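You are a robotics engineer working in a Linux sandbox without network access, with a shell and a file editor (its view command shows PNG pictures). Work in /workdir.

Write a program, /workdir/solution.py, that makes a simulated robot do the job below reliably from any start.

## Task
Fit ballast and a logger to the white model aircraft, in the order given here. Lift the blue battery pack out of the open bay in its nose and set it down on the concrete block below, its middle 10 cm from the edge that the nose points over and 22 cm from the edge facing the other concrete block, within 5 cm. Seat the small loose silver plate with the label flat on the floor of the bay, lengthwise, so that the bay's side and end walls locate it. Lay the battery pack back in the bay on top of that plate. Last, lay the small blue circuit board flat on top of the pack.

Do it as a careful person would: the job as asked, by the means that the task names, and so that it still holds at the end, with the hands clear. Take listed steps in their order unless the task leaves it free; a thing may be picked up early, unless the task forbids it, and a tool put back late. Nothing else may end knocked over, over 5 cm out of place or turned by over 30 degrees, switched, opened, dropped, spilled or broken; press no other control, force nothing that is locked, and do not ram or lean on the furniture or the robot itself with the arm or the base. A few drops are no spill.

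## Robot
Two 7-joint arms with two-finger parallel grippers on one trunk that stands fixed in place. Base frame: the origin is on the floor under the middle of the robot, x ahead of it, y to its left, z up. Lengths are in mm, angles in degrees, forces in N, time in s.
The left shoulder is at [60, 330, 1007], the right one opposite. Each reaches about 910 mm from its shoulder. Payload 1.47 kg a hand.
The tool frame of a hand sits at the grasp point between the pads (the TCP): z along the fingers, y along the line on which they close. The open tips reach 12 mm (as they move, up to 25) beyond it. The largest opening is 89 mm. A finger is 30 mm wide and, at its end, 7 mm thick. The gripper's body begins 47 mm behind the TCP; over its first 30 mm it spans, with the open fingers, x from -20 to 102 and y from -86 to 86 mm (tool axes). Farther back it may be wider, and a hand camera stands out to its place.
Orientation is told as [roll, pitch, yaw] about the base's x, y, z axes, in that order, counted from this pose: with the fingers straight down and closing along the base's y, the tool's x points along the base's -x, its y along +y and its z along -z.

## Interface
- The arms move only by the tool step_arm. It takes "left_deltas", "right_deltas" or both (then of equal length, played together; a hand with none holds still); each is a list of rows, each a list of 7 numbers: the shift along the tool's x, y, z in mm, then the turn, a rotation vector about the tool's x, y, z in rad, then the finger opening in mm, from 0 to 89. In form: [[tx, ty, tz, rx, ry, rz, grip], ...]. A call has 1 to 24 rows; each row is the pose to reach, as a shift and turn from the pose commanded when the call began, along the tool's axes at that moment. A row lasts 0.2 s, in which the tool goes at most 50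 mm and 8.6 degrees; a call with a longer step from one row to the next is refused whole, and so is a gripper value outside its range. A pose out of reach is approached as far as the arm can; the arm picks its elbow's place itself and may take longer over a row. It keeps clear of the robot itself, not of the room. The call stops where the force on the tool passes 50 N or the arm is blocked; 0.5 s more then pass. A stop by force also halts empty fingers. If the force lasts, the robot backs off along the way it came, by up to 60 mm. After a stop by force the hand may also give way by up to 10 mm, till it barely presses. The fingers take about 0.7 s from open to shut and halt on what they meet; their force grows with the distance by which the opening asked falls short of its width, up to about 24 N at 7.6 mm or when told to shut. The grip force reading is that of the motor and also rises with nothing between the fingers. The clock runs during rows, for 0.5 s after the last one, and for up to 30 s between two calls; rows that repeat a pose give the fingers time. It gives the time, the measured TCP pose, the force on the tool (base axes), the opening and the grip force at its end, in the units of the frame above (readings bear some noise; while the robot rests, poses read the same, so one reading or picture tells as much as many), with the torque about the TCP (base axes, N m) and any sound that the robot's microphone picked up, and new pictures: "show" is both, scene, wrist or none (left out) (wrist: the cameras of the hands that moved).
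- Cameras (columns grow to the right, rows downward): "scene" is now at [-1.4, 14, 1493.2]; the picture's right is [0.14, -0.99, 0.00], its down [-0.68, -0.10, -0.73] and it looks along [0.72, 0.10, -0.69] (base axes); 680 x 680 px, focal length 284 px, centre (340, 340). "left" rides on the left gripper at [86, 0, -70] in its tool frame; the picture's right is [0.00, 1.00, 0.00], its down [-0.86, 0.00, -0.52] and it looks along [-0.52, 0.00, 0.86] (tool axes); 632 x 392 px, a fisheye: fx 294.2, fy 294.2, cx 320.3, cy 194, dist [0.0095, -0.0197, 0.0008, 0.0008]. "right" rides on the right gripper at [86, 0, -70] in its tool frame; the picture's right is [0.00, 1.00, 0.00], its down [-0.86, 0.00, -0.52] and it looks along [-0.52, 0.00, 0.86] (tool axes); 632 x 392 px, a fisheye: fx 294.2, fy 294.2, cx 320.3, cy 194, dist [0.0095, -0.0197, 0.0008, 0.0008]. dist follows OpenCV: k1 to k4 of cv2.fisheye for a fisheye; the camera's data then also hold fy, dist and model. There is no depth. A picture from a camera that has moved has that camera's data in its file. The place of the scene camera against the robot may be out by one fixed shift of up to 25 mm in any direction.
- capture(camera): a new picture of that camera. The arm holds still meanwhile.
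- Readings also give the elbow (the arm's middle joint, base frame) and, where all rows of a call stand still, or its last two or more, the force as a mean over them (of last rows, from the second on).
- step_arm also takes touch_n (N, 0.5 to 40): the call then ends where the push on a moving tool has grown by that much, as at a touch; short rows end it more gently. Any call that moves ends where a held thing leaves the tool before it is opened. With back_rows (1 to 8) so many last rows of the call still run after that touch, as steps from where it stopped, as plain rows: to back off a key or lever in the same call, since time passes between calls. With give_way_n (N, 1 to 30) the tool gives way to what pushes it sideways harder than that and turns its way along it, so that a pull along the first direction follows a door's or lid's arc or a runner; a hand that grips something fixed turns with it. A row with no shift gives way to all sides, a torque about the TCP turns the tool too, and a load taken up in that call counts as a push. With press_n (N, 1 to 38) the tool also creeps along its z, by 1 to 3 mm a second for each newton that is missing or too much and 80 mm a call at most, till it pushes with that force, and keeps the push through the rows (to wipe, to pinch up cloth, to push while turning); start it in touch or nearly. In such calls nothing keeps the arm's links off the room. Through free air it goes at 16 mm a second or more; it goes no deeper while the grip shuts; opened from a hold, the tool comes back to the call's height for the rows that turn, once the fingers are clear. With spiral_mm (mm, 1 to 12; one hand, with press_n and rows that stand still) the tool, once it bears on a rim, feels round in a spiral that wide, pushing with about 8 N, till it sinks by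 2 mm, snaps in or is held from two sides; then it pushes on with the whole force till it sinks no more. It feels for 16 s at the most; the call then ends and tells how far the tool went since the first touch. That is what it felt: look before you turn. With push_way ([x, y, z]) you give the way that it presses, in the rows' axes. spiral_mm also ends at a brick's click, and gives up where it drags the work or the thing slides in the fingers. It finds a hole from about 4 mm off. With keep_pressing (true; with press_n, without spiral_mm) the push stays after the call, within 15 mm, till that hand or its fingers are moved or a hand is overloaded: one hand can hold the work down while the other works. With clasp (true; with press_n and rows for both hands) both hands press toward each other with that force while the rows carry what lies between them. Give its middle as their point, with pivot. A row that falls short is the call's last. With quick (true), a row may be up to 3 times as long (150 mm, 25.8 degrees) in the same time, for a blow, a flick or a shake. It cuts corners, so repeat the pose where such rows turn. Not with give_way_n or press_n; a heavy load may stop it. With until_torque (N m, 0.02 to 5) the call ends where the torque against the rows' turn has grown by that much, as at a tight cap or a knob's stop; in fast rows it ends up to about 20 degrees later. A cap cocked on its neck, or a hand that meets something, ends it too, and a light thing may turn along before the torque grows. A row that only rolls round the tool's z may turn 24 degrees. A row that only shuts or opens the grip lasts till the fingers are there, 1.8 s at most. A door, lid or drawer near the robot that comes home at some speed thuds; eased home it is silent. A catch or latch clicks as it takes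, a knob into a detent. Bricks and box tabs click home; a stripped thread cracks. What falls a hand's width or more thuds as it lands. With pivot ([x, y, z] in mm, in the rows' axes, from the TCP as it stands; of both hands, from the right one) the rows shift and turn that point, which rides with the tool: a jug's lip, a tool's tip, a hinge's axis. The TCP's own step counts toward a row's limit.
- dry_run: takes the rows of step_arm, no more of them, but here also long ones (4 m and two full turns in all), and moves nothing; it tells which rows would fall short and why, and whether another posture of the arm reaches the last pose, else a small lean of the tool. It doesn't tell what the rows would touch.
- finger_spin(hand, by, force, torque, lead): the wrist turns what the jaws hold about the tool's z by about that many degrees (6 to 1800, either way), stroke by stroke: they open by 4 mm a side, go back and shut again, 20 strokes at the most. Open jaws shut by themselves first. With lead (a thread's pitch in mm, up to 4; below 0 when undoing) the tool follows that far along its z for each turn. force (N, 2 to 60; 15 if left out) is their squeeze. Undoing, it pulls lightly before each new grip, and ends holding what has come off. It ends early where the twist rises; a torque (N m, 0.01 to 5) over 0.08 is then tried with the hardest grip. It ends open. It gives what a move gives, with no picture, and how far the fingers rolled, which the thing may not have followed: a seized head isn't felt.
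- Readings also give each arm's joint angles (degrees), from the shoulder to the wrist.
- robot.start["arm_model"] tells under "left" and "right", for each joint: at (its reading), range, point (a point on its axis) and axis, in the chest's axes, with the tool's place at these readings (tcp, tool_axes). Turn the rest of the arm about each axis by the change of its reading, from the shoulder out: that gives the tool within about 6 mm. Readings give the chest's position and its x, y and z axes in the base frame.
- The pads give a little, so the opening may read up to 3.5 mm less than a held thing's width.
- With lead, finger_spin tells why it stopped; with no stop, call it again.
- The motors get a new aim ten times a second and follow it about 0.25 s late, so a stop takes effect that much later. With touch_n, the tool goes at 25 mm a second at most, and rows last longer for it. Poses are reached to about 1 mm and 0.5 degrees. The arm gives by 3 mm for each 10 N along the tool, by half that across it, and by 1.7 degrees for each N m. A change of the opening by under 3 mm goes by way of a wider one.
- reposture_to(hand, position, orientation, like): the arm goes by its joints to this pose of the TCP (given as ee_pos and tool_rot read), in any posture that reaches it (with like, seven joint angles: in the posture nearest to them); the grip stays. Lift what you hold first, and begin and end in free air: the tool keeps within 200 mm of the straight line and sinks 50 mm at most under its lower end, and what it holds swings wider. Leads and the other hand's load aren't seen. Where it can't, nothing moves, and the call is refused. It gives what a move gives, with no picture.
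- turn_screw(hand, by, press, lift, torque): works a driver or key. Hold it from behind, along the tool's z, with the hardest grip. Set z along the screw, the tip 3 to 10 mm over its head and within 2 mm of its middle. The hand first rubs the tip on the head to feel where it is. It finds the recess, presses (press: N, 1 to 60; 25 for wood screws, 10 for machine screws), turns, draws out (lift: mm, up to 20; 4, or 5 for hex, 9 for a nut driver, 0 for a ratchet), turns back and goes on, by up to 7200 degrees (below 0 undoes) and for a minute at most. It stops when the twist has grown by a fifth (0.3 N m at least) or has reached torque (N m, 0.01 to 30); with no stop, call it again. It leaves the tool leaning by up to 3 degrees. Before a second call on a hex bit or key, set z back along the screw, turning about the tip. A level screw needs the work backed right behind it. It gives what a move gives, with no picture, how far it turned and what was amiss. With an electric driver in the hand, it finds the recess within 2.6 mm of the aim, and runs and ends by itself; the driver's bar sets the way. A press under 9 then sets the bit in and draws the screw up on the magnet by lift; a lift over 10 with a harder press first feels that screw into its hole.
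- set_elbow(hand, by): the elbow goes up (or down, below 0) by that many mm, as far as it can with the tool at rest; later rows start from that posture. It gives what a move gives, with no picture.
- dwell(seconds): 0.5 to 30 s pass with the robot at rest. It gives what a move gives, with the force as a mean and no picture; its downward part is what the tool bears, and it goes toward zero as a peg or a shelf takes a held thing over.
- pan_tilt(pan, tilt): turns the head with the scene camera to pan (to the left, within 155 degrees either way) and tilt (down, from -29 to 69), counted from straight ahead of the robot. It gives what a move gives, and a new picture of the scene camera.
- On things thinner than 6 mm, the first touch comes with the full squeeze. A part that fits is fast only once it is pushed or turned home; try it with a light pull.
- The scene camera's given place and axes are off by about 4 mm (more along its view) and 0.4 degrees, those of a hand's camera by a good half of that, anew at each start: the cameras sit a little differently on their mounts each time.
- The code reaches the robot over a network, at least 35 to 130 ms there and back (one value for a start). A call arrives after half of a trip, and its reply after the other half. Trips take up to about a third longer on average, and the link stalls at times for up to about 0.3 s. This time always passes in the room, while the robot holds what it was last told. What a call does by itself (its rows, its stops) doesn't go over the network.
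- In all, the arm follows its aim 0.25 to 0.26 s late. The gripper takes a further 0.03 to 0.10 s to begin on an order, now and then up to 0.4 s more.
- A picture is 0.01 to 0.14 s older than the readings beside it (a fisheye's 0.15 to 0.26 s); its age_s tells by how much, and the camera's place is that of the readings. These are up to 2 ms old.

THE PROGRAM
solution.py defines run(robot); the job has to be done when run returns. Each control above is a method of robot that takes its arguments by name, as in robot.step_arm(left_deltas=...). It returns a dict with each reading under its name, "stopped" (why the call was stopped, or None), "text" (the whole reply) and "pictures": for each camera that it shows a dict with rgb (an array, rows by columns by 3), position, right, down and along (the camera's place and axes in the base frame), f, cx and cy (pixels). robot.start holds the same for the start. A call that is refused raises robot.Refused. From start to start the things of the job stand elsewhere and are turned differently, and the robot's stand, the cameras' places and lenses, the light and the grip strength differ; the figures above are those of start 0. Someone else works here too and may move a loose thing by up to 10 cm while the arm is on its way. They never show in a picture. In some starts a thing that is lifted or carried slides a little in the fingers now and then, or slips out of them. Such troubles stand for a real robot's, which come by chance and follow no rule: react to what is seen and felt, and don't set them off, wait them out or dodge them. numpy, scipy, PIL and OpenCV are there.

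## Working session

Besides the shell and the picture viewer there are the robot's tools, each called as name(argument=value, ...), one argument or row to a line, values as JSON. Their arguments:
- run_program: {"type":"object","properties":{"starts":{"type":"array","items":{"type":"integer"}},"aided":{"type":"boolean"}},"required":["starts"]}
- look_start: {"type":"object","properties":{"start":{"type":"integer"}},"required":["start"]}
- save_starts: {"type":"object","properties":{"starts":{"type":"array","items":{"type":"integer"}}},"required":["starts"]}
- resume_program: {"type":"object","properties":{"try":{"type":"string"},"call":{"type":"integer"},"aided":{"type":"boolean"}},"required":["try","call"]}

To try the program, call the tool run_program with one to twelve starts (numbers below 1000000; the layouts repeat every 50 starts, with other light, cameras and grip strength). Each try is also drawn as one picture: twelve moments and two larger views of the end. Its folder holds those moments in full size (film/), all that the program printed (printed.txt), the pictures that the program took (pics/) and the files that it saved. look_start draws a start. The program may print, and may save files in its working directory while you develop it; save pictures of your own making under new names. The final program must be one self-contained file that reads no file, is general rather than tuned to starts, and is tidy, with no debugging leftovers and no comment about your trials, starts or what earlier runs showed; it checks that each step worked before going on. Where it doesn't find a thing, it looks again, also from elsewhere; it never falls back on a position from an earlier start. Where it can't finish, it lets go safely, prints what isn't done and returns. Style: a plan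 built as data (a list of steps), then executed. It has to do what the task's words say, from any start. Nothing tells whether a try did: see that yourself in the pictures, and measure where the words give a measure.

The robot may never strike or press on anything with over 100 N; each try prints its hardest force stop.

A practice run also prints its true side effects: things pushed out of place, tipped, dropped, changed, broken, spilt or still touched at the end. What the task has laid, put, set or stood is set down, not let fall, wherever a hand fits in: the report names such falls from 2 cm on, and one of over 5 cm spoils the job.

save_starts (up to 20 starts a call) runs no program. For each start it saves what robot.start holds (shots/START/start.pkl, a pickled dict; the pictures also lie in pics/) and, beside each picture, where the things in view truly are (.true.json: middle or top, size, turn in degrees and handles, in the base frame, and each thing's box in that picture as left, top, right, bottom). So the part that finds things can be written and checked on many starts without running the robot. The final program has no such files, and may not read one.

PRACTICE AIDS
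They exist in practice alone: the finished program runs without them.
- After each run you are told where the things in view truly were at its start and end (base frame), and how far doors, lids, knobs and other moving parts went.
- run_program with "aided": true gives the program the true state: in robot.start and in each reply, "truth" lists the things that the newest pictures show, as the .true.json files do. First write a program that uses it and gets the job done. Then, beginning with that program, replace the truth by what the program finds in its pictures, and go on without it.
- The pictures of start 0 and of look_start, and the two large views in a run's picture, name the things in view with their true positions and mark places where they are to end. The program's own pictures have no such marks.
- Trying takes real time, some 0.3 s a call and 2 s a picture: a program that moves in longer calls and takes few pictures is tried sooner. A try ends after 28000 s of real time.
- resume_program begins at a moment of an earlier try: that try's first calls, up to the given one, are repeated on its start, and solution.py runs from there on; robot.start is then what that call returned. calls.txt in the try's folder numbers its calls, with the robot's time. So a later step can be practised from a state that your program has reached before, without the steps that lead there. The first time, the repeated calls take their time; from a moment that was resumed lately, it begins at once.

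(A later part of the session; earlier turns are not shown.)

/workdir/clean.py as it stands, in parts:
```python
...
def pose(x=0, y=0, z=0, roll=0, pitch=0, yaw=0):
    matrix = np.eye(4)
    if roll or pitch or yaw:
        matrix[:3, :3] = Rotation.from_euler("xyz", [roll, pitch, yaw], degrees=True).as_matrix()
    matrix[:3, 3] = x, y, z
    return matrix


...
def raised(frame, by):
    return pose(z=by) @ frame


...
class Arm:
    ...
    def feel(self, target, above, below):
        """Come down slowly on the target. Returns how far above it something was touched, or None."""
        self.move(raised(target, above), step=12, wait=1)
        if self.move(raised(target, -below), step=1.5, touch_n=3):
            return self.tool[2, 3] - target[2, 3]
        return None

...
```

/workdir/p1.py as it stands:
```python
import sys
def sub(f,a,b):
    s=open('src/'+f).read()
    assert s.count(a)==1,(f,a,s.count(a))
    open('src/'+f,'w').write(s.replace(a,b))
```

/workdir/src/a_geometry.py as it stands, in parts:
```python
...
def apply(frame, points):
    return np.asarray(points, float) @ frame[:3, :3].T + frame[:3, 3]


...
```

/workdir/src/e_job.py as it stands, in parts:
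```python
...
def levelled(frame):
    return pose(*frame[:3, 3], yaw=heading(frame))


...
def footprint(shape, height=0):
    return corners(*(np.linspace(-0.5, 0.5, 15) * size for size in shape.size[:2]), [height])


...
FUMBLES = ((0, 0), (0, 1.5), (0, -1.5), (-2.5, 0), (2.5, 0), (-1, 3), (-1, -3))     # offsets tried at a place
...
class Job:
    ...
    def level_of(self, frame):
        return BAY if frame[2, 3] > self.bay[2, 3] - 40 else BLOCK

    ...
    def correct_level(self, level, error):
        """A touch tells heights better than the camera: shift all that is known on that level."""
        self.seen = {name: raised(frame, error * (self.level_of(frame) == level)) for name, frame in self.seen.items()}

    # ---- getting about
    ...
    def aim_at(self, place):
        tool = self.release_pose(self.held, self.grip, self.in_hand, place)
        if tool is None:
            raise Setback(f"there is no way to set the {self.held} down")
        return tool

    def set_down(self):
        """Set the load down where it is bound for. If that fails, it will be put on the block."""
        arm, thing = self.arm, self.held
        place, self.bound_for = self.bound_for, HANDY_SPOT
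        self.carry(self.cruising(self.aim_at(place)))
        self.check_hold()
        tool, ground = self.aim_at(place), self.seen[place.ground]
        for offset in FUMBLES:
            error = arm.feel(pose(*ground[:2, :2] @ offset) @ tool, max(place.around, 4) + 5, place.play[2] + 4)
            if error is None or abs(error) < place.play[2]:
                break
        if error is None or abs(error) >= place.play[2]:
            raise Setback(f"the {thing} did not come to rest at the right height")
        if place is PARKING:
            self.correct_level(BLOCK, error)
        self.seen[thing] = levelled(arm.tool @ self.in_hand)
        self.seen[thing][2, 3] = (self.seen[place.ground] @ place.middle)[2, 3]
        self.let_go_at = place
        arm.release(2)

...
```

```bash
cd /workdir && cat src/c_vision.py src/d_arm.py
```

```text
# ---------------------------------------------------------------- seeing

CLEAR_EDGE = {"tint": 0.02, "grey": 0.02, "dark": 0.05}     # change per px of a distinct edge
LYING = (5, 5, 4, 0.2, 0.2, 8)      # how far a fit may stray in x, y, z, roll, pitch and yaw
ANYHOW = (6, 6, 15, 6, 6, 8)
ALL_ROUND, EITHER_WAY = range(0, 360, 6), (0, 180)          # headings to try


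class View:
    """A picture of a hand camera. Its channels hold brightness, blueness and what is in plain sight."""

    def __init__(self, picture, camera, hidden=()):
        self.picture, self.camera = picture, camera
        rgb = cv2.GaussianBlur(picture["rgb"].astype(np.float32), (0, 0), 0.7)
        grey = rgb.mean(axis=2)
        lit = (grey > 40) & (grey < 235)
        red, blue = rgb[..., 0], rgb[..., 2]
        red = red * np.median(blue[lit] / (red[lit] + 1))
        rows, columns = np.indices(grey.shape)
        sight = np.hypot(columns - picture["cx"], rows - picture["cy"]) < 0.48 * grey.shape[1]
        sight = sight.astype(np.float32)
        for box in hidden:
            cv2.fillConvexPoly(sight, cv2.convexHull(self.project(box).astype(np.int32)), 0)
        self.channels = {"grey": grey / 255, "dark": -np.minimum(grey, 170) / 255,
                         "blue": (blue - red) / (blue + red + 20), "tint": (blue - red) / 255,
                         "sight": sight}

    def project(self, points):
        x, y, z = np.moveaxis(apply(inv(self.camera), points), -1, 0)
        lens = self.picture
        radius = np.hypot(x, y) + 1e-9
        angle = np.arctan2(radius, z)
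        scale = angle * np.polyval([*lens["dist"][::-1], 1], np.minimum(angle, 1.5) ** 2) / radius
        return np.stack([lens["cx"] + lens["f"] * scale * x, lens["cy"] + lens["fy"] * scale * y], -1)

    def flat(self, frame, half, step=1):
        """The channels on the x-y plane of a frame: columns run along x and rows along y."""
        y, x = np.mgrid[-half:half + 1, -half:half + 1] * step
        pixels = self.project(apply(frame, np.stack([x, y, 0 * x], -1))).astype(np.float32)
        return {name: cv2.remap(self.channels[name], pixels, None, cv2.INTER_LINEAR)
                for name in ("grey", "blue", "sight")}


def fit_edges(view, edges, guess, freedom, reaches=(3, 1.5, 1)):
    """Move a model onto the edges in the picture. Returns its pose and the share of edges met."""
    eye, focal = view.camera[:3, 3], view.picture["f"]
    local_eye = apply(inv(guess), eye)
    showing = [(point, tangent, outward, channel, sign) for point, tangent, outward, channel, sign, side in edges
               if side * ((local_eye - point) @ outward) >= 0]
    points, tangents, outwards, channels, signs = (np.array(part) for part in zip(*showing))
    change = np.zeros(6)
    for reach in reaches:
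        frame = guess @ pose(*change)
        probes = apply(frame, points[:, None] + outwards[:, None] * np.linspace(-reach, reach, 41)[:, None])
        pixels = view.project(probes)
        pitch = norm(pixels[:, 1] - pixels[:, 0], axis=1, keepdims=True)
        slopes = np.zeros(pixels.shape[:2])
        for name in set(channels):
            mine = channels == name
            values = map_coordinates(view.channels[name], pixels[mine].T[::-1], mode="nearest").T
            slopes[mine] = np.gradient(values, axis=1) / pitch[mine] / CLEAR_EDGE[name]
        slopes = np.where(signs[:, None] == 0, np.abs(slopes), slopes * signs[:, None])
        peaks = slopes.argmax(axis=1)
        weights = np.clip(slopes.max(axis=1), 0, 1) * (peaks > 0) * (peaks < 40)
        weights *= map_coordinates(view.channels["sight"], pixels[:, 20].T[::-1], order=0)
        rays = probes[np.arange(len(peaks)), peaks] - eye
        normals = unit(np.cross(rays, tangents @ frame[:3, :3].T))
        normals *= focal / norm(rays, axis=1, keepdims=True)

        def misses(values):
            return ((apply(guess @ pose(*values), points) - eye) * normals).sum(axis=1)

        def residuals(values):
            miss = misses(values) / 0.5
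            return np.r_[weights * np.sign(miss) * np.sqrt(np.log1p(miss ** 2)), values / freedom]

        change = least_squares(residuals, change, x_scale=freedom, max_nfev=25).x
    met = (np.abs(misses(change)) < 1) & (weights > 0.4)
    return guess @ pose(*change), met.mean()


def best_match(maps, score_of, frame, radius, turns, step=1):
    """Turn flat maps about their middle and return the pose and value of the best score."""
    size = len(maps["grey"])
    half = size // 2
    outside = np.hypot(*(np.indices((size, size)) - half)) * step > radius
    best, best_score = frame, -np.inf
    for turn in turns:
        warp = cv2.getRotationMatrix2D((half, half), float(turn), 1)
        scores = score_of({name: cv2.warpAffine(image, warp, (size, size)) for name, image in maps.items()})
        scores[outside] = -1
        _, score, _, (column, row) = cv2.minMaxLoc(scores)
        if score > best_score:
            best = frame @ pose(yaw=turn) @ pose((column - half) * step, (row - half) * step)
            best_score = score
    return best, best_score


def correlation(image, template, noise):
    size = template.shape[::-1]
    variance = cv2.blur(image * image, size) - cv2.blur(image, size) ** 2
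    return cv2.filter2D(image, -1, template / template.size) / np.sqrt(np.abs(variance) + noise ** 2)


def rectangle_score(maps, length, width):
    """How much of a rectangle's outline shows as an edge, whether in brightness or in hue."""
    total = 0
    for axis, across, along in ((1, length, width), (0, width, length)):
        short, long = ((1, 7), (1, along - 3)) if axis else ((7, 1), (along - 3, 1))
        grey, blue = (cv2.blur(np.gradient(maps[name], axis=axis), short) for name in ("grey", "blue"))
        sides = cv2.blur(np.minimum(np.hypot(grey / 0.025, blue / 0.02), 1), long)
        total = total + np.roll(sides, across // 2, axis) + np.roll(sides, -across // 2, axis)
    return total / 4


def likeness(shape, maps):
    """For each place in the maps, how much it looks like the shape: about 1 at best."""
    length, width, _ = shape.size
    in_sight = cv2.blur(maps["sight"], (length + 1, width + 1))
    if shape.channel == "blue":
        return correlation(maps["blue"], shape.pattern, 0.05) * in_sight
    # Bare metal mirrors the room, so only its label, its outline and its lack of colour count.
    coloured = cv2.blur((np.abs(maps["blue"]) > 0.2).astype(np.float32), (length - 3, width - 3))
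    label = correlation(maps["grey"], shape.pattern, 0.015)
    face = 1 - cv2.dilate(np.abs(label), np.ones((5, 5))) ** 2 if shape.rolls else label
    return (0.5 * face + 0.5 * rectangle_score(maps, length, width) - 2 * coloured) * in_sight


def match(view, shape, guess, radius, freedom, turns):
    """The best pose for a shape within a radius of the guess, and how well it suits: 2 at best."""
    planes = [view.flat(guess @ pose(z=height), int(radius) + 48) for height in shape.faces]
    maps = {name: np.min([plane[name] for plane in planes], axis=0) for name in planes[0]}
    rough, score = best_match(maps, lambda turned: likeness(shape, turned), guess, radius, turns)
    if score < 0.55:
        return rough, score
    frame, met = fit_edges(view, shape.edges, rough, freedom)
    return frame @ pose(yaw=0 if frame[:3, 0] @ guess[:3, 0] > 0 else 180), score + met


def find(view, shape, guess, radius, freedom, turns=ALL_ROUND, least=1.3, depths=(0,)):
    """The pose of a shape near the guess or at one of the depths under it, or None if it isn't seen there."""
    frame, quality = max((match(view, shape, raised(guess, -depth), radius, freedom, turns) for depth in depths),
                         key=lambda result: result[1])
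    return frame if quality > least else None


def recognise(view, shapes, guess, radius, freedom):
    """Which of a thing's shapes shows near the guess and its pose, or None if it isn't seen there."""
    matches = [(shape, *match(view, shape, guess, radius, freedom, ALL_ROUND)) for shape in shapes]
    good = {quality: (shape, frame) for shape, frame, quality in matches if quality > shape.least}
    return good[max(good)] if good else None


def find_from_afar(view, thing):
    """A blue thing at an unknown height: each blue blob is tried at the distance its size tells."""
    blue = cv2.morphologyEx((view.channels["blue"] > 0.13).astype(np.uint8), cv2.MORPH_CLOSE, np.ones((5, 5)))
    lens, shape = view.picture, SHAPES[thing][0]
    for contour in cv2.findContours(blue, cv2.RETR_EXTERNAL, cv2.CHAIN_APPROX_SIMPLE)[0]:
        (column, row), sides, _ = cv2.minAreaRect(contour)
        if max(sides) < 20:
            continue
        x, y = (column - lens["cx"]) / lens["f"], (row - lens["cy"]) / lens["fy"]
        angle = np.hypot(x, y)
        ray = np.array([x * np.sinc(angle / np.pi), y * np.sinc(angle / np.pi), np.cos(angle)])
        for scale in (1, 0.9, 1.1):
            face = pose(*apply(view.camera, ray * scale * shape.size[0] * lens["f"] / max(sides)))
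            found = find(view, shape, raised(face, -shape.faces[0]), 20, (30, 30, 60, 0.2, 0.2, 8))
            if found is not None:
                return found
    return None


def find_block(view, level):
    """The frame of the block's near corner, or None; level lies on its top and heads like the nose.

    The frame's x axis points out over the edge under the nose and its y axis toward the other
    block, so the top lies where both are negative.
    """
    def corner_score(maps):
        shade = np.log(maps["grey"] + 0.05) - 4 * maps["blue"]
        in_sight = cv2.erode(maps["sight"], np.ones((5, 5))) * (np.abs(maps["blue"]) < 0.15)
        fall_y, fall_x = (np.clip(-slope / 0.05, -1, 1) * in_sight for slope in np.gradient(shade))
        nose_edge = cv2.blur(fall_x, (1, 100), anchor=(0, 99))
        side_edge = cv2.blur(fall_y, (100, 1), anchor=(99, 0))
        return np.minimum(nose_edge, side_edge) / 2 + (nose_edge + side_edge) / 4

    corner, score = best_match(view.flat(level, 175, 3), corner_score, level, 220, range(-40, 41, 2), 3)
    return corner if score > 0.6 else None


# ---------------------------------------------------------------- the arm

STRAIGHT_ELBOW = 27         # the elbow's angle at full reach


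class Arm:
    """One arm: its readings, its moves, its hand camera and a model that foresees its posture."""

    def __init__(self, robot, side):
        self.robot, self.side, self.reading = robot, side, robot.start
        model, chest = robot.start["arm_model"][side], np.array(robot.start["chest position"])
        self.model_joints, self.limits = np.array(model["at"]), np.array(model["range"])
        self.model_points, self.model_axes = model["point"] + chest, unit(np.array(model["axis"]))
        self.limits[3, 0] = STRAIGHT_ELBOW
        self.model_tool = self.aim = self.tool
        self.opening = WIDE_OPEN
        self.loaded = False
        camera = np.eye(4)
        camera[:3] = np.transpose([robot.start["pictures"][side][key]
                                   for key in ("right", "down", "along", "position")])
        self.mount = advance(pose(), *difference(self.tool, camera))
        self.open_pictures = [robot.start["pictures"][side]]

    @property
    def tool(self):
        return pose(*self.reading[self.side + "_ee_pos"], *self.reading[self.side + "_tool_rot"]) @ FINGERS_DOWN

    @property
    def joints(self):
        return np.array(self.reading[self.side + "_joint angles"], float)

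    @property
    def width(self):
        return self.reading[self.side + "_grip_width"]

    # ---- model

    def chain(self, joints):
        """The tool's pose, and a point on each joint's axis and that axis."""
        turns = Rotation.from_rotvec(self.model_axes * np.radians(joints - self.model_joints)[:, None])
        frame, points, axes = np.eye(4), [], []
        for turn, point, axis in zip(turns.as_matrix(), self.model_points, self.model_axes):
            points.append(apply(frame, point))
            axes.append(frame[:3, :3] @ axis)
            step = pose(*(point - turn @ point))
            step[:3, :3] = turn
            frame = frame @ step
        return frame @ self.model_tool, np.array(points), np.array(axes)

    def solve(self, joints, target):
        """The joints that the least motion brings to the target, or None if it is out of reach."""
        for _ in range(20):
            tool, points, axes = self.chain(joints)
            shift, turn = difference(tool, target)
            miss = np.r_[tool[:3, :3] @ shift / 300, tool[:3, :3] @ turn]
            if norm(miss) < 0.002:
                return joints
            jacobian = np.vstack([np.cross(axes, tool[:3, 3] - points).T / 300, axes.T])
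            change = jacobian.T @ np.linalg.solve(jacobian @ jacobian.T + 1e-4 * np.eye(6), miss)
            joints = joints + np.degrees(change) * min(1, 0.3 / np.abs(change).max())
        return None

    def spheres(self, joints):
        """Centres and radii of spheres that cover the arm from the elbow to the knuckles."""
        tool, points, axes = self.chain(joints)
        elbow, wrist = points[3], points[4]
        forearm = axes[4] * np.sign(axes[4] @ (elbow - wrist))
        hand = apply(tool, [(0, 0, -247), (0, 0, -95), (97, 0, -88), (45, 0, -130), (0, 55, -65), (0, -55, -65)])
        links = [(elbow, elbow + 60 * axes[3], 50),
                 (elbow + 60 * axes[3], wrist + 260 * forearm + 40 * axes[3], 48),
                 (wrist + 260 * forearm, wrist + 110 * forearm, 45),
                 (wrist + 100 * forearm + 35 * axes[5], wrist + 60 * axes[5], 43),
                 (wrist, hand[0], 48), (hand[0], hand[1], 48), (hand[2], hand[3], 28), (hand[4], hand[5], 24)]
        return (np.vstack([np.linspace(start, end, 5) for start, end, _ in links]),
                np.repeat([radius for _, _, radius in links], 5))

    def joint_room(self, joints):
        """How far elbow and wrist are from their limits; the arm itself steers clear of the others."""
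        return np.minimum(joints - self.limits[:, 0], self.limits[:, 1] - joints)[3:].min()

    def postures(self, stops):
        """Foresee the joints along straight moves through the stops; ends with None if out of reach."""
        joints = self.joints
        for tool in waypoints([self.aim, *stops], 50, 15):
            joints = self.solve(joints, tool)
            yield joints
            if joints is None:
                return

    # ---- moves

    def move(self, *stops, step=42, opening=None, wait=0, **options):
        """Go straight through the stops at step mm a row. Returns whether a touch ended the move."""
        self.opening = self.opening if opening is None else opening
        stops = stops or [self.aim]
        path = waypoints([self.aim, *stops], step, 8) + [stops[-1]] * wait
        for first in range(0, len(path), 24):
            part = path[first:first + 24]
            rows = [[*np.concatenate(difference(self.aim, tool)).tolist(), float(self.opening)] for tool in part]
            self.reading = self.robot.step_arm(**{self.side + "_deltas": rows}, **options)
            trouble = self.reading["stopped"]
            if not trouble and norm((part[-1] - self.tool)[:3, 3]) > 20:
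                trouble = "the arm fell short"
            # The next rows count from the commanded pose, which lies between the asked and the measured one.
            shift, turn = difference(self.tool, part[-1])
            self.aim = self.tool if trouble else advance(self.tool, shift / 2, turn / 2)
            if self.loaded and self.width < 1.5:
                self.loaded = False
                raise Setback("the load slipped out of the fingers")
            if trouble and "touch_n" in options and "as was asked" in trouble:
                return True
            if trouble:
                raise Setback(trouble)
        return False

    def feel(self, target, above, below):
        """Come down slowly on the target. Returns how far above it something was touched, or None."""
        self.move(raised(target, above), step=12, wait=1)
        if self.move(raised(target, -below), step=1.5, touch_n=3):
            return self.tool[2, 3] - target[2, 3]
        return None

    def grasp(self, width, slack=3.5):
        """Shut the fingers on something of that width; they open again if it isn't there."""
        before = self.opening
        self.move(opening=0, wait=1)
        self.loaded = abs(self.width - width) < slack
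        if not self.loaded:
            self.move(opening=before, wait=1)
            raise Setback("the fingers missed")

    def release(self, gap):
        self.loaded = False
        self.move(opening=min(self.width + 2 * gap, WIDE_OPEN), wait=2)

    def reposture(self, target, like):
        angles = Rotation.from_matrix((target @ FINGERS_DOWN)[:3, :3]).as_euler("xyz", degrees=True)
        self.reading = self.robot.reposture_to(hand=self.side, position=target[:3, 3].tolist(),
                                               orientation=angles.tolist(), like=list(like))
        self.aim = self.tool
        if self.reading["stopped"]:
            raise Setback(self.reading["stopped"])

    def lower_elbow(self, like):
        """The elbow creeps upward as the arm moves about; bring it back near the given posture."""
        wanted = self.solve(np.array(like, float), self.tool)
        if wanted is None:
            return
        excess = self.reading[self.side + "_elbow"][2] - self.chain(wanted)[1][3, 2]
        if excess > 70:
            self.reading = self.robot.set_elbow(hand=self.side, by=float(30 - excess))
            self.aim = self.tool

    # ---- camera

    def look(self):
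        """A picture taken once the arm is still. What the hand hides counts as out of sight."""
        self.move(wait=1, show="wrist")
        picture = self.reading["pictures"][self.side]
        if self.opening == WIDE_OPEN:
            self.open_pictures.append(picture)
        hidden = [apply(self.tool, box) for box in hand_boxes(self.width)]
        return View(picture, self.tool @ self.mount, hidden)

    def calibrate(self):
        """Find how the camera sits on the hand from where its pictures show the open fingers."""
        mean = dict(self.open_pictures[0], rgb=np.mean([each["rgb"] for each in self.open_pictures], axis=0))
        view, edges = View(mean, self.mount), finger_edges(self.width)
        for shift in sorted(product((0, -4, 4), repeat=3), key=norm):
            fingers, met = fit_edges(view, edges, pose(*shift), (3, 3, 3, 0.3, 0.3, 0.3), reaches=(8, 4, 2, 1))
            if met > 0.7:
                self.mount = inv(fingers) @ self.mount
                return
        raise Setback("the fingers are not clear in the pictures")
```

```bash
cd /workdir && cat lg.sh vw.py; cat src/z_debug.py; sed -n 300,312p src/e_job.py; sh lg.sh 023_start164 270 400 | grep -v " \. " | head -40
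```

```text
# lg.sh folder t0 t1
awk -v a=$2 -v b=$3 '$1>=a && $1<=b' runs/$1/log.txt | grep -v "find_from_afar.*None s" | sed -E 's/ \[(-?[0-9]+, ){6}-?[0-9]+\]//; s/, /,/g; s/ +/ /g' | cut -c1-200
import pickle,sys,cv2,numpy as np
# vw.py out cols scale run:idx ...
out,cols,sc=sys.argv[1],int(sys.argv[2]),float(sys.argv[3]); ims=[];crop=None
for a in sys.argv[4:]:
    if ':' not in a: crop=[int(x) for x in a.split(',')];continue
    r,i=a.split(':');V=pickle.load(open(f'runs/{r}/views.pkl','rb'))
    for k in i.split(','):
        im=cv2.imdecode(V[int(k)]['picture']['rgb'],1)[...,::-1]
        if crop: im=im[crop[1]:crop[3],crop[0]:crop[2]]
        im=cv2.resize(im,None,fx=sc,fy=sc,interpolation=cv2.INTER_CUBIC);cv2.putText(im,f'{r}:{k}',(4,14),0,0.5,(0,0,255),1);ims.append(im)
while len(ims)%cols: ims.append(ims[0]*0)
cv2.imwrite('v/'+out,np.vstack([np.hstack(ims[i:i+cols]) for i in range(0,len(ims),cols)]))


# ======== development wrapper
import pickle as _pk, sys as _sys, io as _io, builtins as _bi, traceback as _tb
_LOG=[];_TXT=[];_S={'truth':{},'t':0,'n':0}
def _p(*a): _TXT.append(f"{_S['t']:6.1f} "+' '.join(str(x) for x in a))
def print(*a):
    _p('##',*a)
    if not str(a[0]).startswith('Done'): _bi.print(_S['t'],*a)
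def _sh(m): return None if m is None else [round(float(x),1) for x in np.r_[m[:3,3],Rotation.from_matrix(m[:3,:3]).as_euler('xyz',degrees=True)]]
class _Rob:
    def __init__(s,r): s._r=r;s.start=r.start;s.Refused=r.Refused
    def __getattr__(s,n):
        f=getattr(s._r,n)
        def g(**k):
            r=f(**k);_S['t']=r.get('time',_S['t']);_S['n']+=1
            if r.get('pictures'): _S['truth']={t['name']:t for t in r.get('truth',[])}
            h='right' if 'right_deltas' in k or k.get('hand')=='right' else 'left'
            if h+'_ee_pos' in r:
                _p('   .',_S['n'],h[0],r[h+'_ee_pos'],r[h+'_tool_rot'],'w',r[h+'_grip_width'],r[h+'_grip_force'],'F',r[h+'_contact_force'],[int(x) for x in r[h+'_joint angles']],'T' if 'touch_n' in k else '','PIC' if r.get('pictures') else '',(r['stopped'] or '')[:150].replace('the force on the tool changed by as much as was asked','touch').split('; the commanded')[0],*[l for l in r['text'].split('\n') if 'sound' in l or 'heard' in l or 'microphone' in l])
            return r
        return g
_find,_best,_fit,_fb=find,best_match,fit_edges,find_block
def best_match(*a,**k):
    r=_best(*a,**k);_S['score']=round(r[1],2);return r
def fit_edges(view,edges,*a,**k):
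    r=_fit(view,edges,*a,**k);_S['met']=round(r[1],2)
    if edges[0][3]=='dark': _p('calib',_sh(r[0]),_S['met'])
    return r
def find_block(v,l):
    r=_fb(v,l);_p('block',_sh(r),_S['score'],None if r is None else _sh(r@pose(-100,-220)));return r
_rec=recognise;_match=match;_Q=[]
def match(*a):
    _S['met']=None;r=_match(*a);_Q.append((_S['score'],_S['met']));return r
def _rep(view,thing,shape,guess,radius,r):
    t=_S['truth'].get('shim' if thing==PLATE else thing)
    who=_sys._getframe(2).f_code.co_name
    if who=='spot': who=_sys._getframe(3).f_code.co_name+str(int(radius))
    c=None if r is None else _sh(r@pose(z=shape.size[2]/2)); i=SHAPES[thing].index(shape) if shape else 0
    q=max(_Q,key=lambda q:q[0]+(q[1] or 0)) if who=='check_hold' else _Q[min(i,len(_Q)-1)]
    _p('find',who,'v',getattr(view,'id',None),thing+(f'#{i}' if i else ''),c,'s',q[0],'m',q[1],*(('true',t['centre'],t['yaw'],t['tilt']) if t else ()),*(('ERR',np.round(np.array(c[:3])-t['centre'],1)) if t and c else ()),*([[round(float(a+(b or 0)),2) for a,b in _Q]] if i or r is None else []));_Q.clear()
    if hasattr(view,'id'): _LOG[view.id]['finds'].append((who,thing,guess,radius,(),{},r))
def find(view,shape,guess,radius,*a,**k):
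    r=_find(view,shape,guess,radius,*a,**k);_rep(view,[n for n in SHAPES if shape in SHAPES[n]][0],shape,guess,radius,r);return r
def recognise(view,shapes,guess,radius,*a):
    thing=[n for n in SHAPES if shapes[0] in SHAPES[n]][0]
    r=_rec(view,shapes,guess,radius,*a);_rep(view,thing,r and r[0],guess,radius,r and r[1]);return r
_look=Arm.look
def _lk(s,*a,**k):
    v=_look(s,*a,**k);v.id=len(_LOG)
    p=dict(v.picture);p['rgb']=cv2.imencode('.png',p['rgb'])[1]
    _LOG.append(dict(picture=p,camera=v.camera,tool=s.tool,width=s.width,held=a,load=s.loaded or None,truth=_S['truth'],t=_S['t'],finds=[]));return v
Arm.look=_lk
_cg=Job.choose_grip
def _cgw(s,*a,**k):
    g=_cg(s,*a,**k);_p(replace(g[0],tips=round(float(g[0].tips),1)),[n for n,v in globals().items() if v is g[1]]);return g
Job.choose_grip=_cgw
_feel=Arm.feel
def _fw(s,t,a,b):
    r=_feel(s,t,a,b);_p('feel',_sys._getframe(1).f_code.co_name,_sh(t),'err',None if r is None else round(r,1),'xy',np.round((s.tool-t)[:2,3],1).tolist());return r
Arm.feel=_fw
_run=run
def run(robot):
    try: _run(_Rob(robot))
    except Exception: print(_tb.format_exc())
    open('log.txt','w').write('\n'.join(_TXT)+'\n');_pk.dump(_LOG,open('views.pkl','wb'))
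            if room > 4:
                ranked.append((np.hypot(x, y) + 2 * max(0, 18 - room) + abs(wrap(turn, 180)) / 6, goal))
        return [goal for _, goal in sorted(ranked, key=lambda entry: entry[0])]

    def release_pose(self, thing, grip, in_hand, place, *via):
        """A reachable pose of the tool in which the thing or a finger just rests on the place, or None."""
        ground = self.seen[place.ground]
        if place.ground == BLOCK:
            tools = [goal @ inv(in_hand) for goal in self.free_spots(thing, grip, place)]
        else:
            make_room = -TIP_THICKNESS / 2 if place.dip and not grip.across else 0
            goal = levelled(ground) @ place.middle @ pose(make_room, pitch=place.dip)
            tools = sorted((goal @ pose(yaw=yaw) @ inv(in_hand) for yaw in (0, 180)),
 270.1 ## Setback: the load slipped out of the fingers
 273.4 find locate15 v 29 circuit board [575.6,-131.1,552.2,1.0,0.7,18.4] s 0.83 m 1.0
 273.4 find locate15 v 29 battery pack#2 [566.0,-51.3,567.9,-0.6,1.4,150.2] s 0.96 m 1.0 [0.24,1.41,1.96]
 273.4 Grip(turn=0,lean=0,shift=-7,width=22,gap=7,tips=10.0,over=2) ['HANDY_SPOT']
 277.8 find hover15 v 30 battery pack#2 [567.6,-52.8,568.9,0.3,4.7,150.2] s 0.94 m 0.99 [0.3,1.44,1.93]
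 283.6 feel pick_up [574.7,-56.9,584.4,180.0,0.0,-29.8] err None xy [-0.5,0.4]
 295.7 find check_hold v 31 battery pack#2 [608.3,-83.9,1118.6,27.0,-16.5,-87.1] s 0.73 m 0.74 [1.27,1.41,1.47]
 311.2 find roll_upright v 32 battery pack [602.6,-90.3,1118.7,26.0,-16.8,-87.0] s 0.75 m 0.71
 321.7 ## Setback: there is no way to set the battery pack down
 330.1 find check_hold v 33 battery pack [562.8,-49.7,591.9,-0.3,2.4,130.4] s 0.86 m 1.0
 333.8 feel set_down [566.1,-56.0,584.1,-180.0,2.4,-49.3] err 1.0 xy [0.5,0.2]
 339.9 find locate15 v 34 circuit board [575.2,-131.0,552.4,1.4,0.8,18.5] s 0.83 m 1.0
 339.9 find locate15 v 34 battery pack [559.7,-47.9,562.0,-0.9,1.9,130.3] s 0.9 m 1.0
 339.9 Grip(turn=0,lean=5,shift=0,width=30,gap=7,tips=6.5,over=2) ['ON_PLATE']
 344.1 find hover15 v 35 battery pack [561.1,-49.6,562.6,-0.5,0.7,130.4] s 0.86 m 1.0
 349.2 feel pick_up [559.8,-48.0,581.3,180.0,-5.0,-49.6] err None xy [-0.6,0.1]
 358.6 find check_hold v 36 battery pack [663.9,74.8,1038.7,0.3,0.1,145.5] s 0.89 m 1.0
 362.4 feel set_down [661.4,75.1,1031.0,180.0,-4.8,-34.4] err -0.3 xy [0.9,-0.4]
 367.3 find locate15 v 37 battery pack [663.5,74.0,1010.5,-1.0,0.7,145.4] s 0.87 m 1.0
 367.3 ## Done: lay the battery pack on the plate
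 372.9 find locate15 v 38 circuit board [575.2,-130.9,552.5,1.4,0.9,18.3] s 0.83 m 1.0
 372.9 Grip(turn=180,lean=10,shift=-7,width=40,gap=7,tips=0.0,over=2) ['ON_PACK']
 377.3 find hover15 v 39 circuit board [575.3,-131.4,553.3,1.0,0.5,18.3] s 0.87 m 1.0
 382.3 feel pick_up [578.0,-130.5,574.4,180.0,-10.0,18.3] err -0.1 xy [0.7,0.1]
 392.4 find check_hold v 40 circuit board [665.0,77.0,1034.4,-0.2,-0.9,-34.4] s 0.69 m 0.96
 396.1 feel set_down [664.8,73.4,1051.7,180.0,-9.0,-34.8] err -2.0 xy [-0.8,-2.5]
```

```bash
cd /workdir && sh lg.sh 023_start153 108 116; sh lg.sh 023_start181 108 122; ls runs/023_start153 runs/023_start153/pics | head -60
```

```text
 108.2 . 58 l [595.1,77.3,1059.0] [10.0,-0.1,-124.1] w 59.9 27.5 F [-0.3,-0.2,-0.9] 
 109.2 . 59 l [595.1,77.2,1059.9] [10.0,-0.1,-124.2] w 59.9 27.6 F [-0.6,1.2,0.0] PIC 
 109.2 find check_hold v 14 plate [595.8,72.8,1042.5,1.0,-10.0,-33.9] s 0.88 m 0.9
 110.5 . 60 l [595.6,75.0,1044.0] [10.1,-0.8,-124.7] w 59.9 27.6 F [0.0,0.1,-0.5] 
 114.1 . 61 l [591.8,75.7,1023.2] [9.8,-1.2,-124.7] w 59.9 28.1 F [0.2,-0.2,-0.6] T 
 114.1 feel set_down [594.8,76.9,1030.7,170.0,1.1,55.3] err None xy [-3.0,-1.2]
 114.1 ## Setback: the plate did not come to rest at the right height
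 115.7 . 62 l [593.7,75.4,1060.4] [9.8,-1.2,-124.7] w 59.9 27.7 F [1.1,1.2,-1.1] 
 109.4 . 53 l [630.3,109.6,1059.9] [10.0,0.1,-124.3] w 59.9 28.0 F [0.4,0.9,-0.1] 
 110.4 . 54 l [630.2,109.5,1059.8] [10.0,0.1,-124.3] w 59.9 28.1 F [-0.3,0.0,0.5] PIC 
 110.4 find check_hold v 13 plate [630.9,105.6,1043.3,-0.7,10.0,145.8] s 0.86 m 0.92
 111.7 . 55 l [628.9,111.3,1043.3] [10.1,-0.6,-124.3] w 59.9 27.9 F [-0.9,-0.9,-0.5] 
 115.6 . 56 l [628.9,110.9,1023.0] [9.9,-0.6,-124.4] w 59.9 27.8 F [-0.2,0.5,0.1] T stopped in row 15 (left hand): touch
 115.6 feel set_down [629.7,111.8,1029.9,170.0,0.6,55.4] err -6.9 xy [-0.8,-0.9]
 116.7 . 57 l [628.8,111.0,1043.7] [9.9,-0.6,-124.9] w 59.9 28.3 F [-0.2,0.4,0.1] 
 120.3 . 58 l [629.2,110.5,1023.1] [9.7,-0.6,-124.9] w 59.9 27.9 F [-0.2,0.1,2.8] T 
 120.3 feel set_down [628.8,110.6,1029.9,170.0,0.6,55.4] err None xy [0.4,-0.1]
 120.3 ## Setback: the plate did not come to rest at the right height
 121.9 . 59 l [629.1,110.4,1058.9] [9.8,-0.6,-124.9] w 59.9 27.6 F [0.3,0.3,-0.6] 
runs/023_start153:
calls.txt
film
film.png
log.txt
pics
printed.txt
solution.py
views.pkl

runs/023_start153/pics:
000_left.json
000_left.png
000_right.json
000_right.png
000_scene.json
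000_scene.png
005_left.json
005_left.png
007_left.json
007_left.png
010_left.json
010_left.png
012_left.json
012_left.png
015_left.json
015_left.png
018_left.json
018_left.png
020_left.json
020_left.png
031_left.json
031_left.png
038_left.json
038_left.png
041_left.json
041_left.png
044_left.json
044_left.png
054_left.json
054_left.png
063_left.json
063_left.png
065_left.json
065_left.png
076_left.json
076_left.png
084_left.json
084_left.png
092_left.json
092_left.png
095_left.json
095_left.png
107_left.json
107_left.png
110_left.json
110_left.png
119_left.json
119_left.png
126_left.json
```

```bash
cd /workdir && rm -rf src_v4 && cp -r src src_v4 && cat > e1.py <<'EOF'
from p1 import sub
sub('e_job.py','''        tool, ground = self.aim_at(place), self.seen[place.ground]
        for offset in FUMBLES:
            error = arm.feel(pose(*ground[:2, :2] @ offset) @ tool, max(place.around, 4) + 5, place.play[2] + 4)
            if error is None or abs(error) < place.play[2]:
                break
        if error is None or abs(error) >= place.play[2]:
''','''        tool, ground, play = self.aim_at(place), self.seen[place.ground], place.play[2]
        # A finger that is expected to rest on a wall may slide past it.
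        deepest = max(place.around, 0) + play
        for offset in FUMBLES:
            error = arm.feel(pose(*ground[:2, :2] @ offset) @ tool, max(place.around, 4) + 5, deepest + 4)
            if error is None or error < play:
                break
        if error is None or not -deepest < error < play:
''')
sub('e_job.py','''        self.seen = {name: raised(frame, error * (self.level_of(frame) == level)) for name, frame in self.seen.items()}
''','''        self.seen.update({name: raised(frame, error) for name, frame in self.seen.items()
                          if self.level_of(frame) == level})
''')
EOF
python3 e1.py && sh build.sh && awk 'length>115{print FILENAME": "FNR": "length}' src/[a-e]_*.py; python3 -m pyflakes clean.py 2>/dev/null | head; diff -r src_v4 src
```

```text
diff -r src_v4/e_job.py src/e_job.py
132c132,133
<         self.seen = {name: raised(frame, error * (self.level_of(frame) == level)) for name, frame in self.seen.items()}
---
>         self.seen.update({name: raised(frame, error) for name, frame in self.seen.items()
>                           if self.level_of(frame) == level})
471c472,474
<         tool, ground = self.aim_at(place), self.seen[place.ground]
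---
>         tool, ground, play = self.aim_at(place), self.seen[place.ground], place.play[2]
>         # A finger that is expected to rest on a wall may slide past it.
>         deepest = max(place.around, 0) + play
473,474c476,477
<             error = arm.feel(pose(*ground[:2, :2] @ offset) @ tool, max(place.around, 4) + 5, place.play[2] + 4)
<             if error is None or abs(error) < place.play[2]:
---
>             error = arm.feel(pose(*ground[:2, :2] @ offset) @ tool, max(place.around, 4) + 5, deepest + 4)
>             if error is None or error < play:
476c479
<         if error is None or abs(error) >= place.play[2]:
---
>         if error is None or not -deepest < error < play:
```

```bash
cd /workdir && cat > e1.py <<'EOF'
from p1 import sub
sub('e_job.py','''        # A finger that is expected to rest on a wall may slide past it.
        deepest = max(place.around, 0) + play
''','''        # A finger that is expected to rest on a wall may slide past it, until the thing itself rests.
        underside = apply(inv(levelled(ground) @ place.middle) @ tool @ self.in_hand, footprint(self.shape[thing]))
        deepest = underside[:, 2].min() + play
''')
EOF
python3 e1.py && sh build.sh && awk 'length>115{print FILENAME": "FNR": "length}' src/[a-e]_*.py; sed -n 462,492p src/e_job.py; cat mk2.sh; timeout 500 sh mk2.sh "[1,2,3]" 2>&1 | tail -20
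```

```text
        if tool is None:
            raise Setback(f"there is no way to set the {self.held} down")
        return tool

    def set_down(self):
        """Set the load down where it is bound for. If that fails, it will be put on the block."""
        arm, thing = self.arm, self.held
        place, self.bound_for = self.bound_for, HANDY_SPOT
        self.carry(self.cruising(self.aim_at(place)))
        self.check_hold()
        tool, ground, play = self.aim_at(place), self.seen[place.ground], place.play[2]
        # A finger that is expected to rest on a wall may slide past it, until the thing itself rests.
        underside = apply(inv(levelled(ground) @ place.middle) @ tool @ self.in_hand, footprint(self.shape[thing]))
        deepest = underside[:, 2].min() + play
        for offset in FUMBLES:
            error = arm.feel(pose(*ground[:2, :2] @ offset) @ tool, max(place.around, 4) + 5, deepest + 4)
            if error is None or error < play:
                break
        if error is None or not -deepest < error < play:
            raise Setback(f"the {thing} did not come to rest at the right height")
        if place is PARKING:
            self.correct_level(BLOCK, error)
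        self.seen[thing] = levelled(arm.tool @ self.in_hand)
        self.seen[thing][2, 3] = (self.seen[place.ground] @ place.middle)[2, 3]
        self.let_go_at = place
        arm.release(2)

    def press_home(self, thing):
        """Feel with the shut fingers whether the thing lies flat in the bay; if so, slide it to the middle."""
        off_middle = (inv(self.bay) @ self.seen[thing])[0, 3]
        fingers = Grip(0, 12, 0, 0, 0, self.shape[thing].size[2]).tool
export OMP_NUM_THREADS=1; python3 mock.py 1 "range(0,20)" "$1" > v/m1.txt 2>&1 &  python3 mock.py 1 "range(20,40)" "$1" > v/m2.txt 2>&1; wait; cat v/m1.txt v/m2.txt > v/m.txt
```

```bash
cd /workdir && wc -l v/m.txt && tail -12 v/m.txt | cut -c1-200; grep -ci "traceback\|not done\|cannot" v/m.txt
```

```text
120 v/m.txt
ok   28 3 [628, 109] j4 46 cl 12 cpu 0.3 ba(0,0,0,3)>PARKIN shove[-117. -104.] pl(0,0,0,7)>ACROSS pl(90,0,0,7)>BAY_FL ba(0,0,0,7)>ON_PLA ci(180,0,0,7)>ON_PAC
ok   29 3 [628, 109] j4 58 cl 13 cpu 0.2 ba(0,0,0,3)>PARKIN shove[-72. -46.] pl(0,0,0,7)>ACROSS pl(90,0,0,7)>BAY_FL ba(0,0,0,7)>ON_PLA ci(0,0,0,7)>ON_PAC
ok   30 3 [593, 74] j4 64 cl 14 cpu 0.3 ba(0,0,0,3)>PARKIN shove[-71. -29.] pl(0,0,0,7)>ACROSS pl(90,0,0,7)>BAY_FL ba(0,0,0,7)>ON_PLA ci(180,0,0,7)>ON_PAC
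ok   31 3 [628, 109] j4 56 cl 12 cpu 0.2 ba(0,0,0,3)>PARKIN shove[ -45. -169.] pl(180,10,-7,7)>ACROSS pl(180,0,0,7)>ACROSS pl(270,0,0,7)>BAY_FL ba(0,0,0,7)>ON_PLA ci(180,0,0,7)>ON_PAC
ok   32 3 [628, 180] j4 57 cl 26 cpu 0.2 ba(0,0,0,3)>PARKIN shove[-225.  -38.] pl(270,0,0,7)>ACROSS pl(270,0,0,7)>BAY_FL ba(0,0,0,7)>ON_PLA ci(0,0,0,7)>ON_PAC
ok   33 3 [593, 145] j4 67 cl 26 cpu 0.2 ba(0,0,0,3)>PARKIN shove[-203.  -59.] pl(270,0,0,7)>ACROSS pl(270,0,0,7)>BAY_FL ba(0,0,0,7)>ON_PLA ci(0,0,0,7)>ON_PAC
ok   34 3 [628, 109] j4 58 cl 26 cpu 0.2 ba(0,0,0,3)>PARKIN shove[ -60. -157.] pl(0,0,0,7)>ACROSS pl(90,0,0,7)>ACROSS pl(90,0,0,7)>BAY_FL ba(0,0,0,7)>ON_PLA ci(180,0,0,7)>ON_PAC
ok   35 3 [628, 109] j4 56 cl 12 cpu 0.2 ba(0,0,0,3)>PARKIN shove[-113.  -56.] pl(270,0,0,7)>ACROSS pl(0,10,-7,7)>ACROSS pl(90,0,0,7)>BAY_FL ba(0,0,0,7)>ON_PLA ci(180,0,0,7)>ON_PAC
ok   36 3 [628, 109] j4 43 cl 14 cpu 0.2 ba(0,0,0,3)>PARKIN shove[-122. -114.] pl(0,0,0,7)>ACROSS pl(90,0,0,7)>BAY_FL ba(0,0,0,7)>ON_PLA ci(180,0,0,7)>ON_PAC
ok   37 3 [628, 109] j4 58 cl 8 cpu 0.2 ba(0,0,0,3)>PARKIN shove[-122. -128.] pl(180,10,-7,7)>ACROSS pl(270,0,0,7)>ACROSS pl(270,0,0,7)>BAY_FL ba(0,0,0,7)>ON_PLA ci(180,0,0,7)>ON_PAC
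ok   38 3 [593, 145] j4 75 cl 17 cpu 0.4 ba(0,0,0,3)>PARKIN shove[ -43. -139.] pl(90,0,0,7)>ACROSS pl(180,20,-7,7)>ACROSS pl(90,0,0,7)>BAY_FL ba(0,0,0,7)>ON_PLA ci(180,0,0,7)>ON_PAC
ok   39 3 [663, 145] j4 46 cl 19 cpu 0.3 ba(0,0,0,3)>PARKIN shove[-91. -39.] pl(90,0,0,7)>ACROSS pl(90,0,0,7)>BAY_FL ba(0,0,0,7)>ON_PLA ci(180,0,0,7)>ON_PAC
1
```

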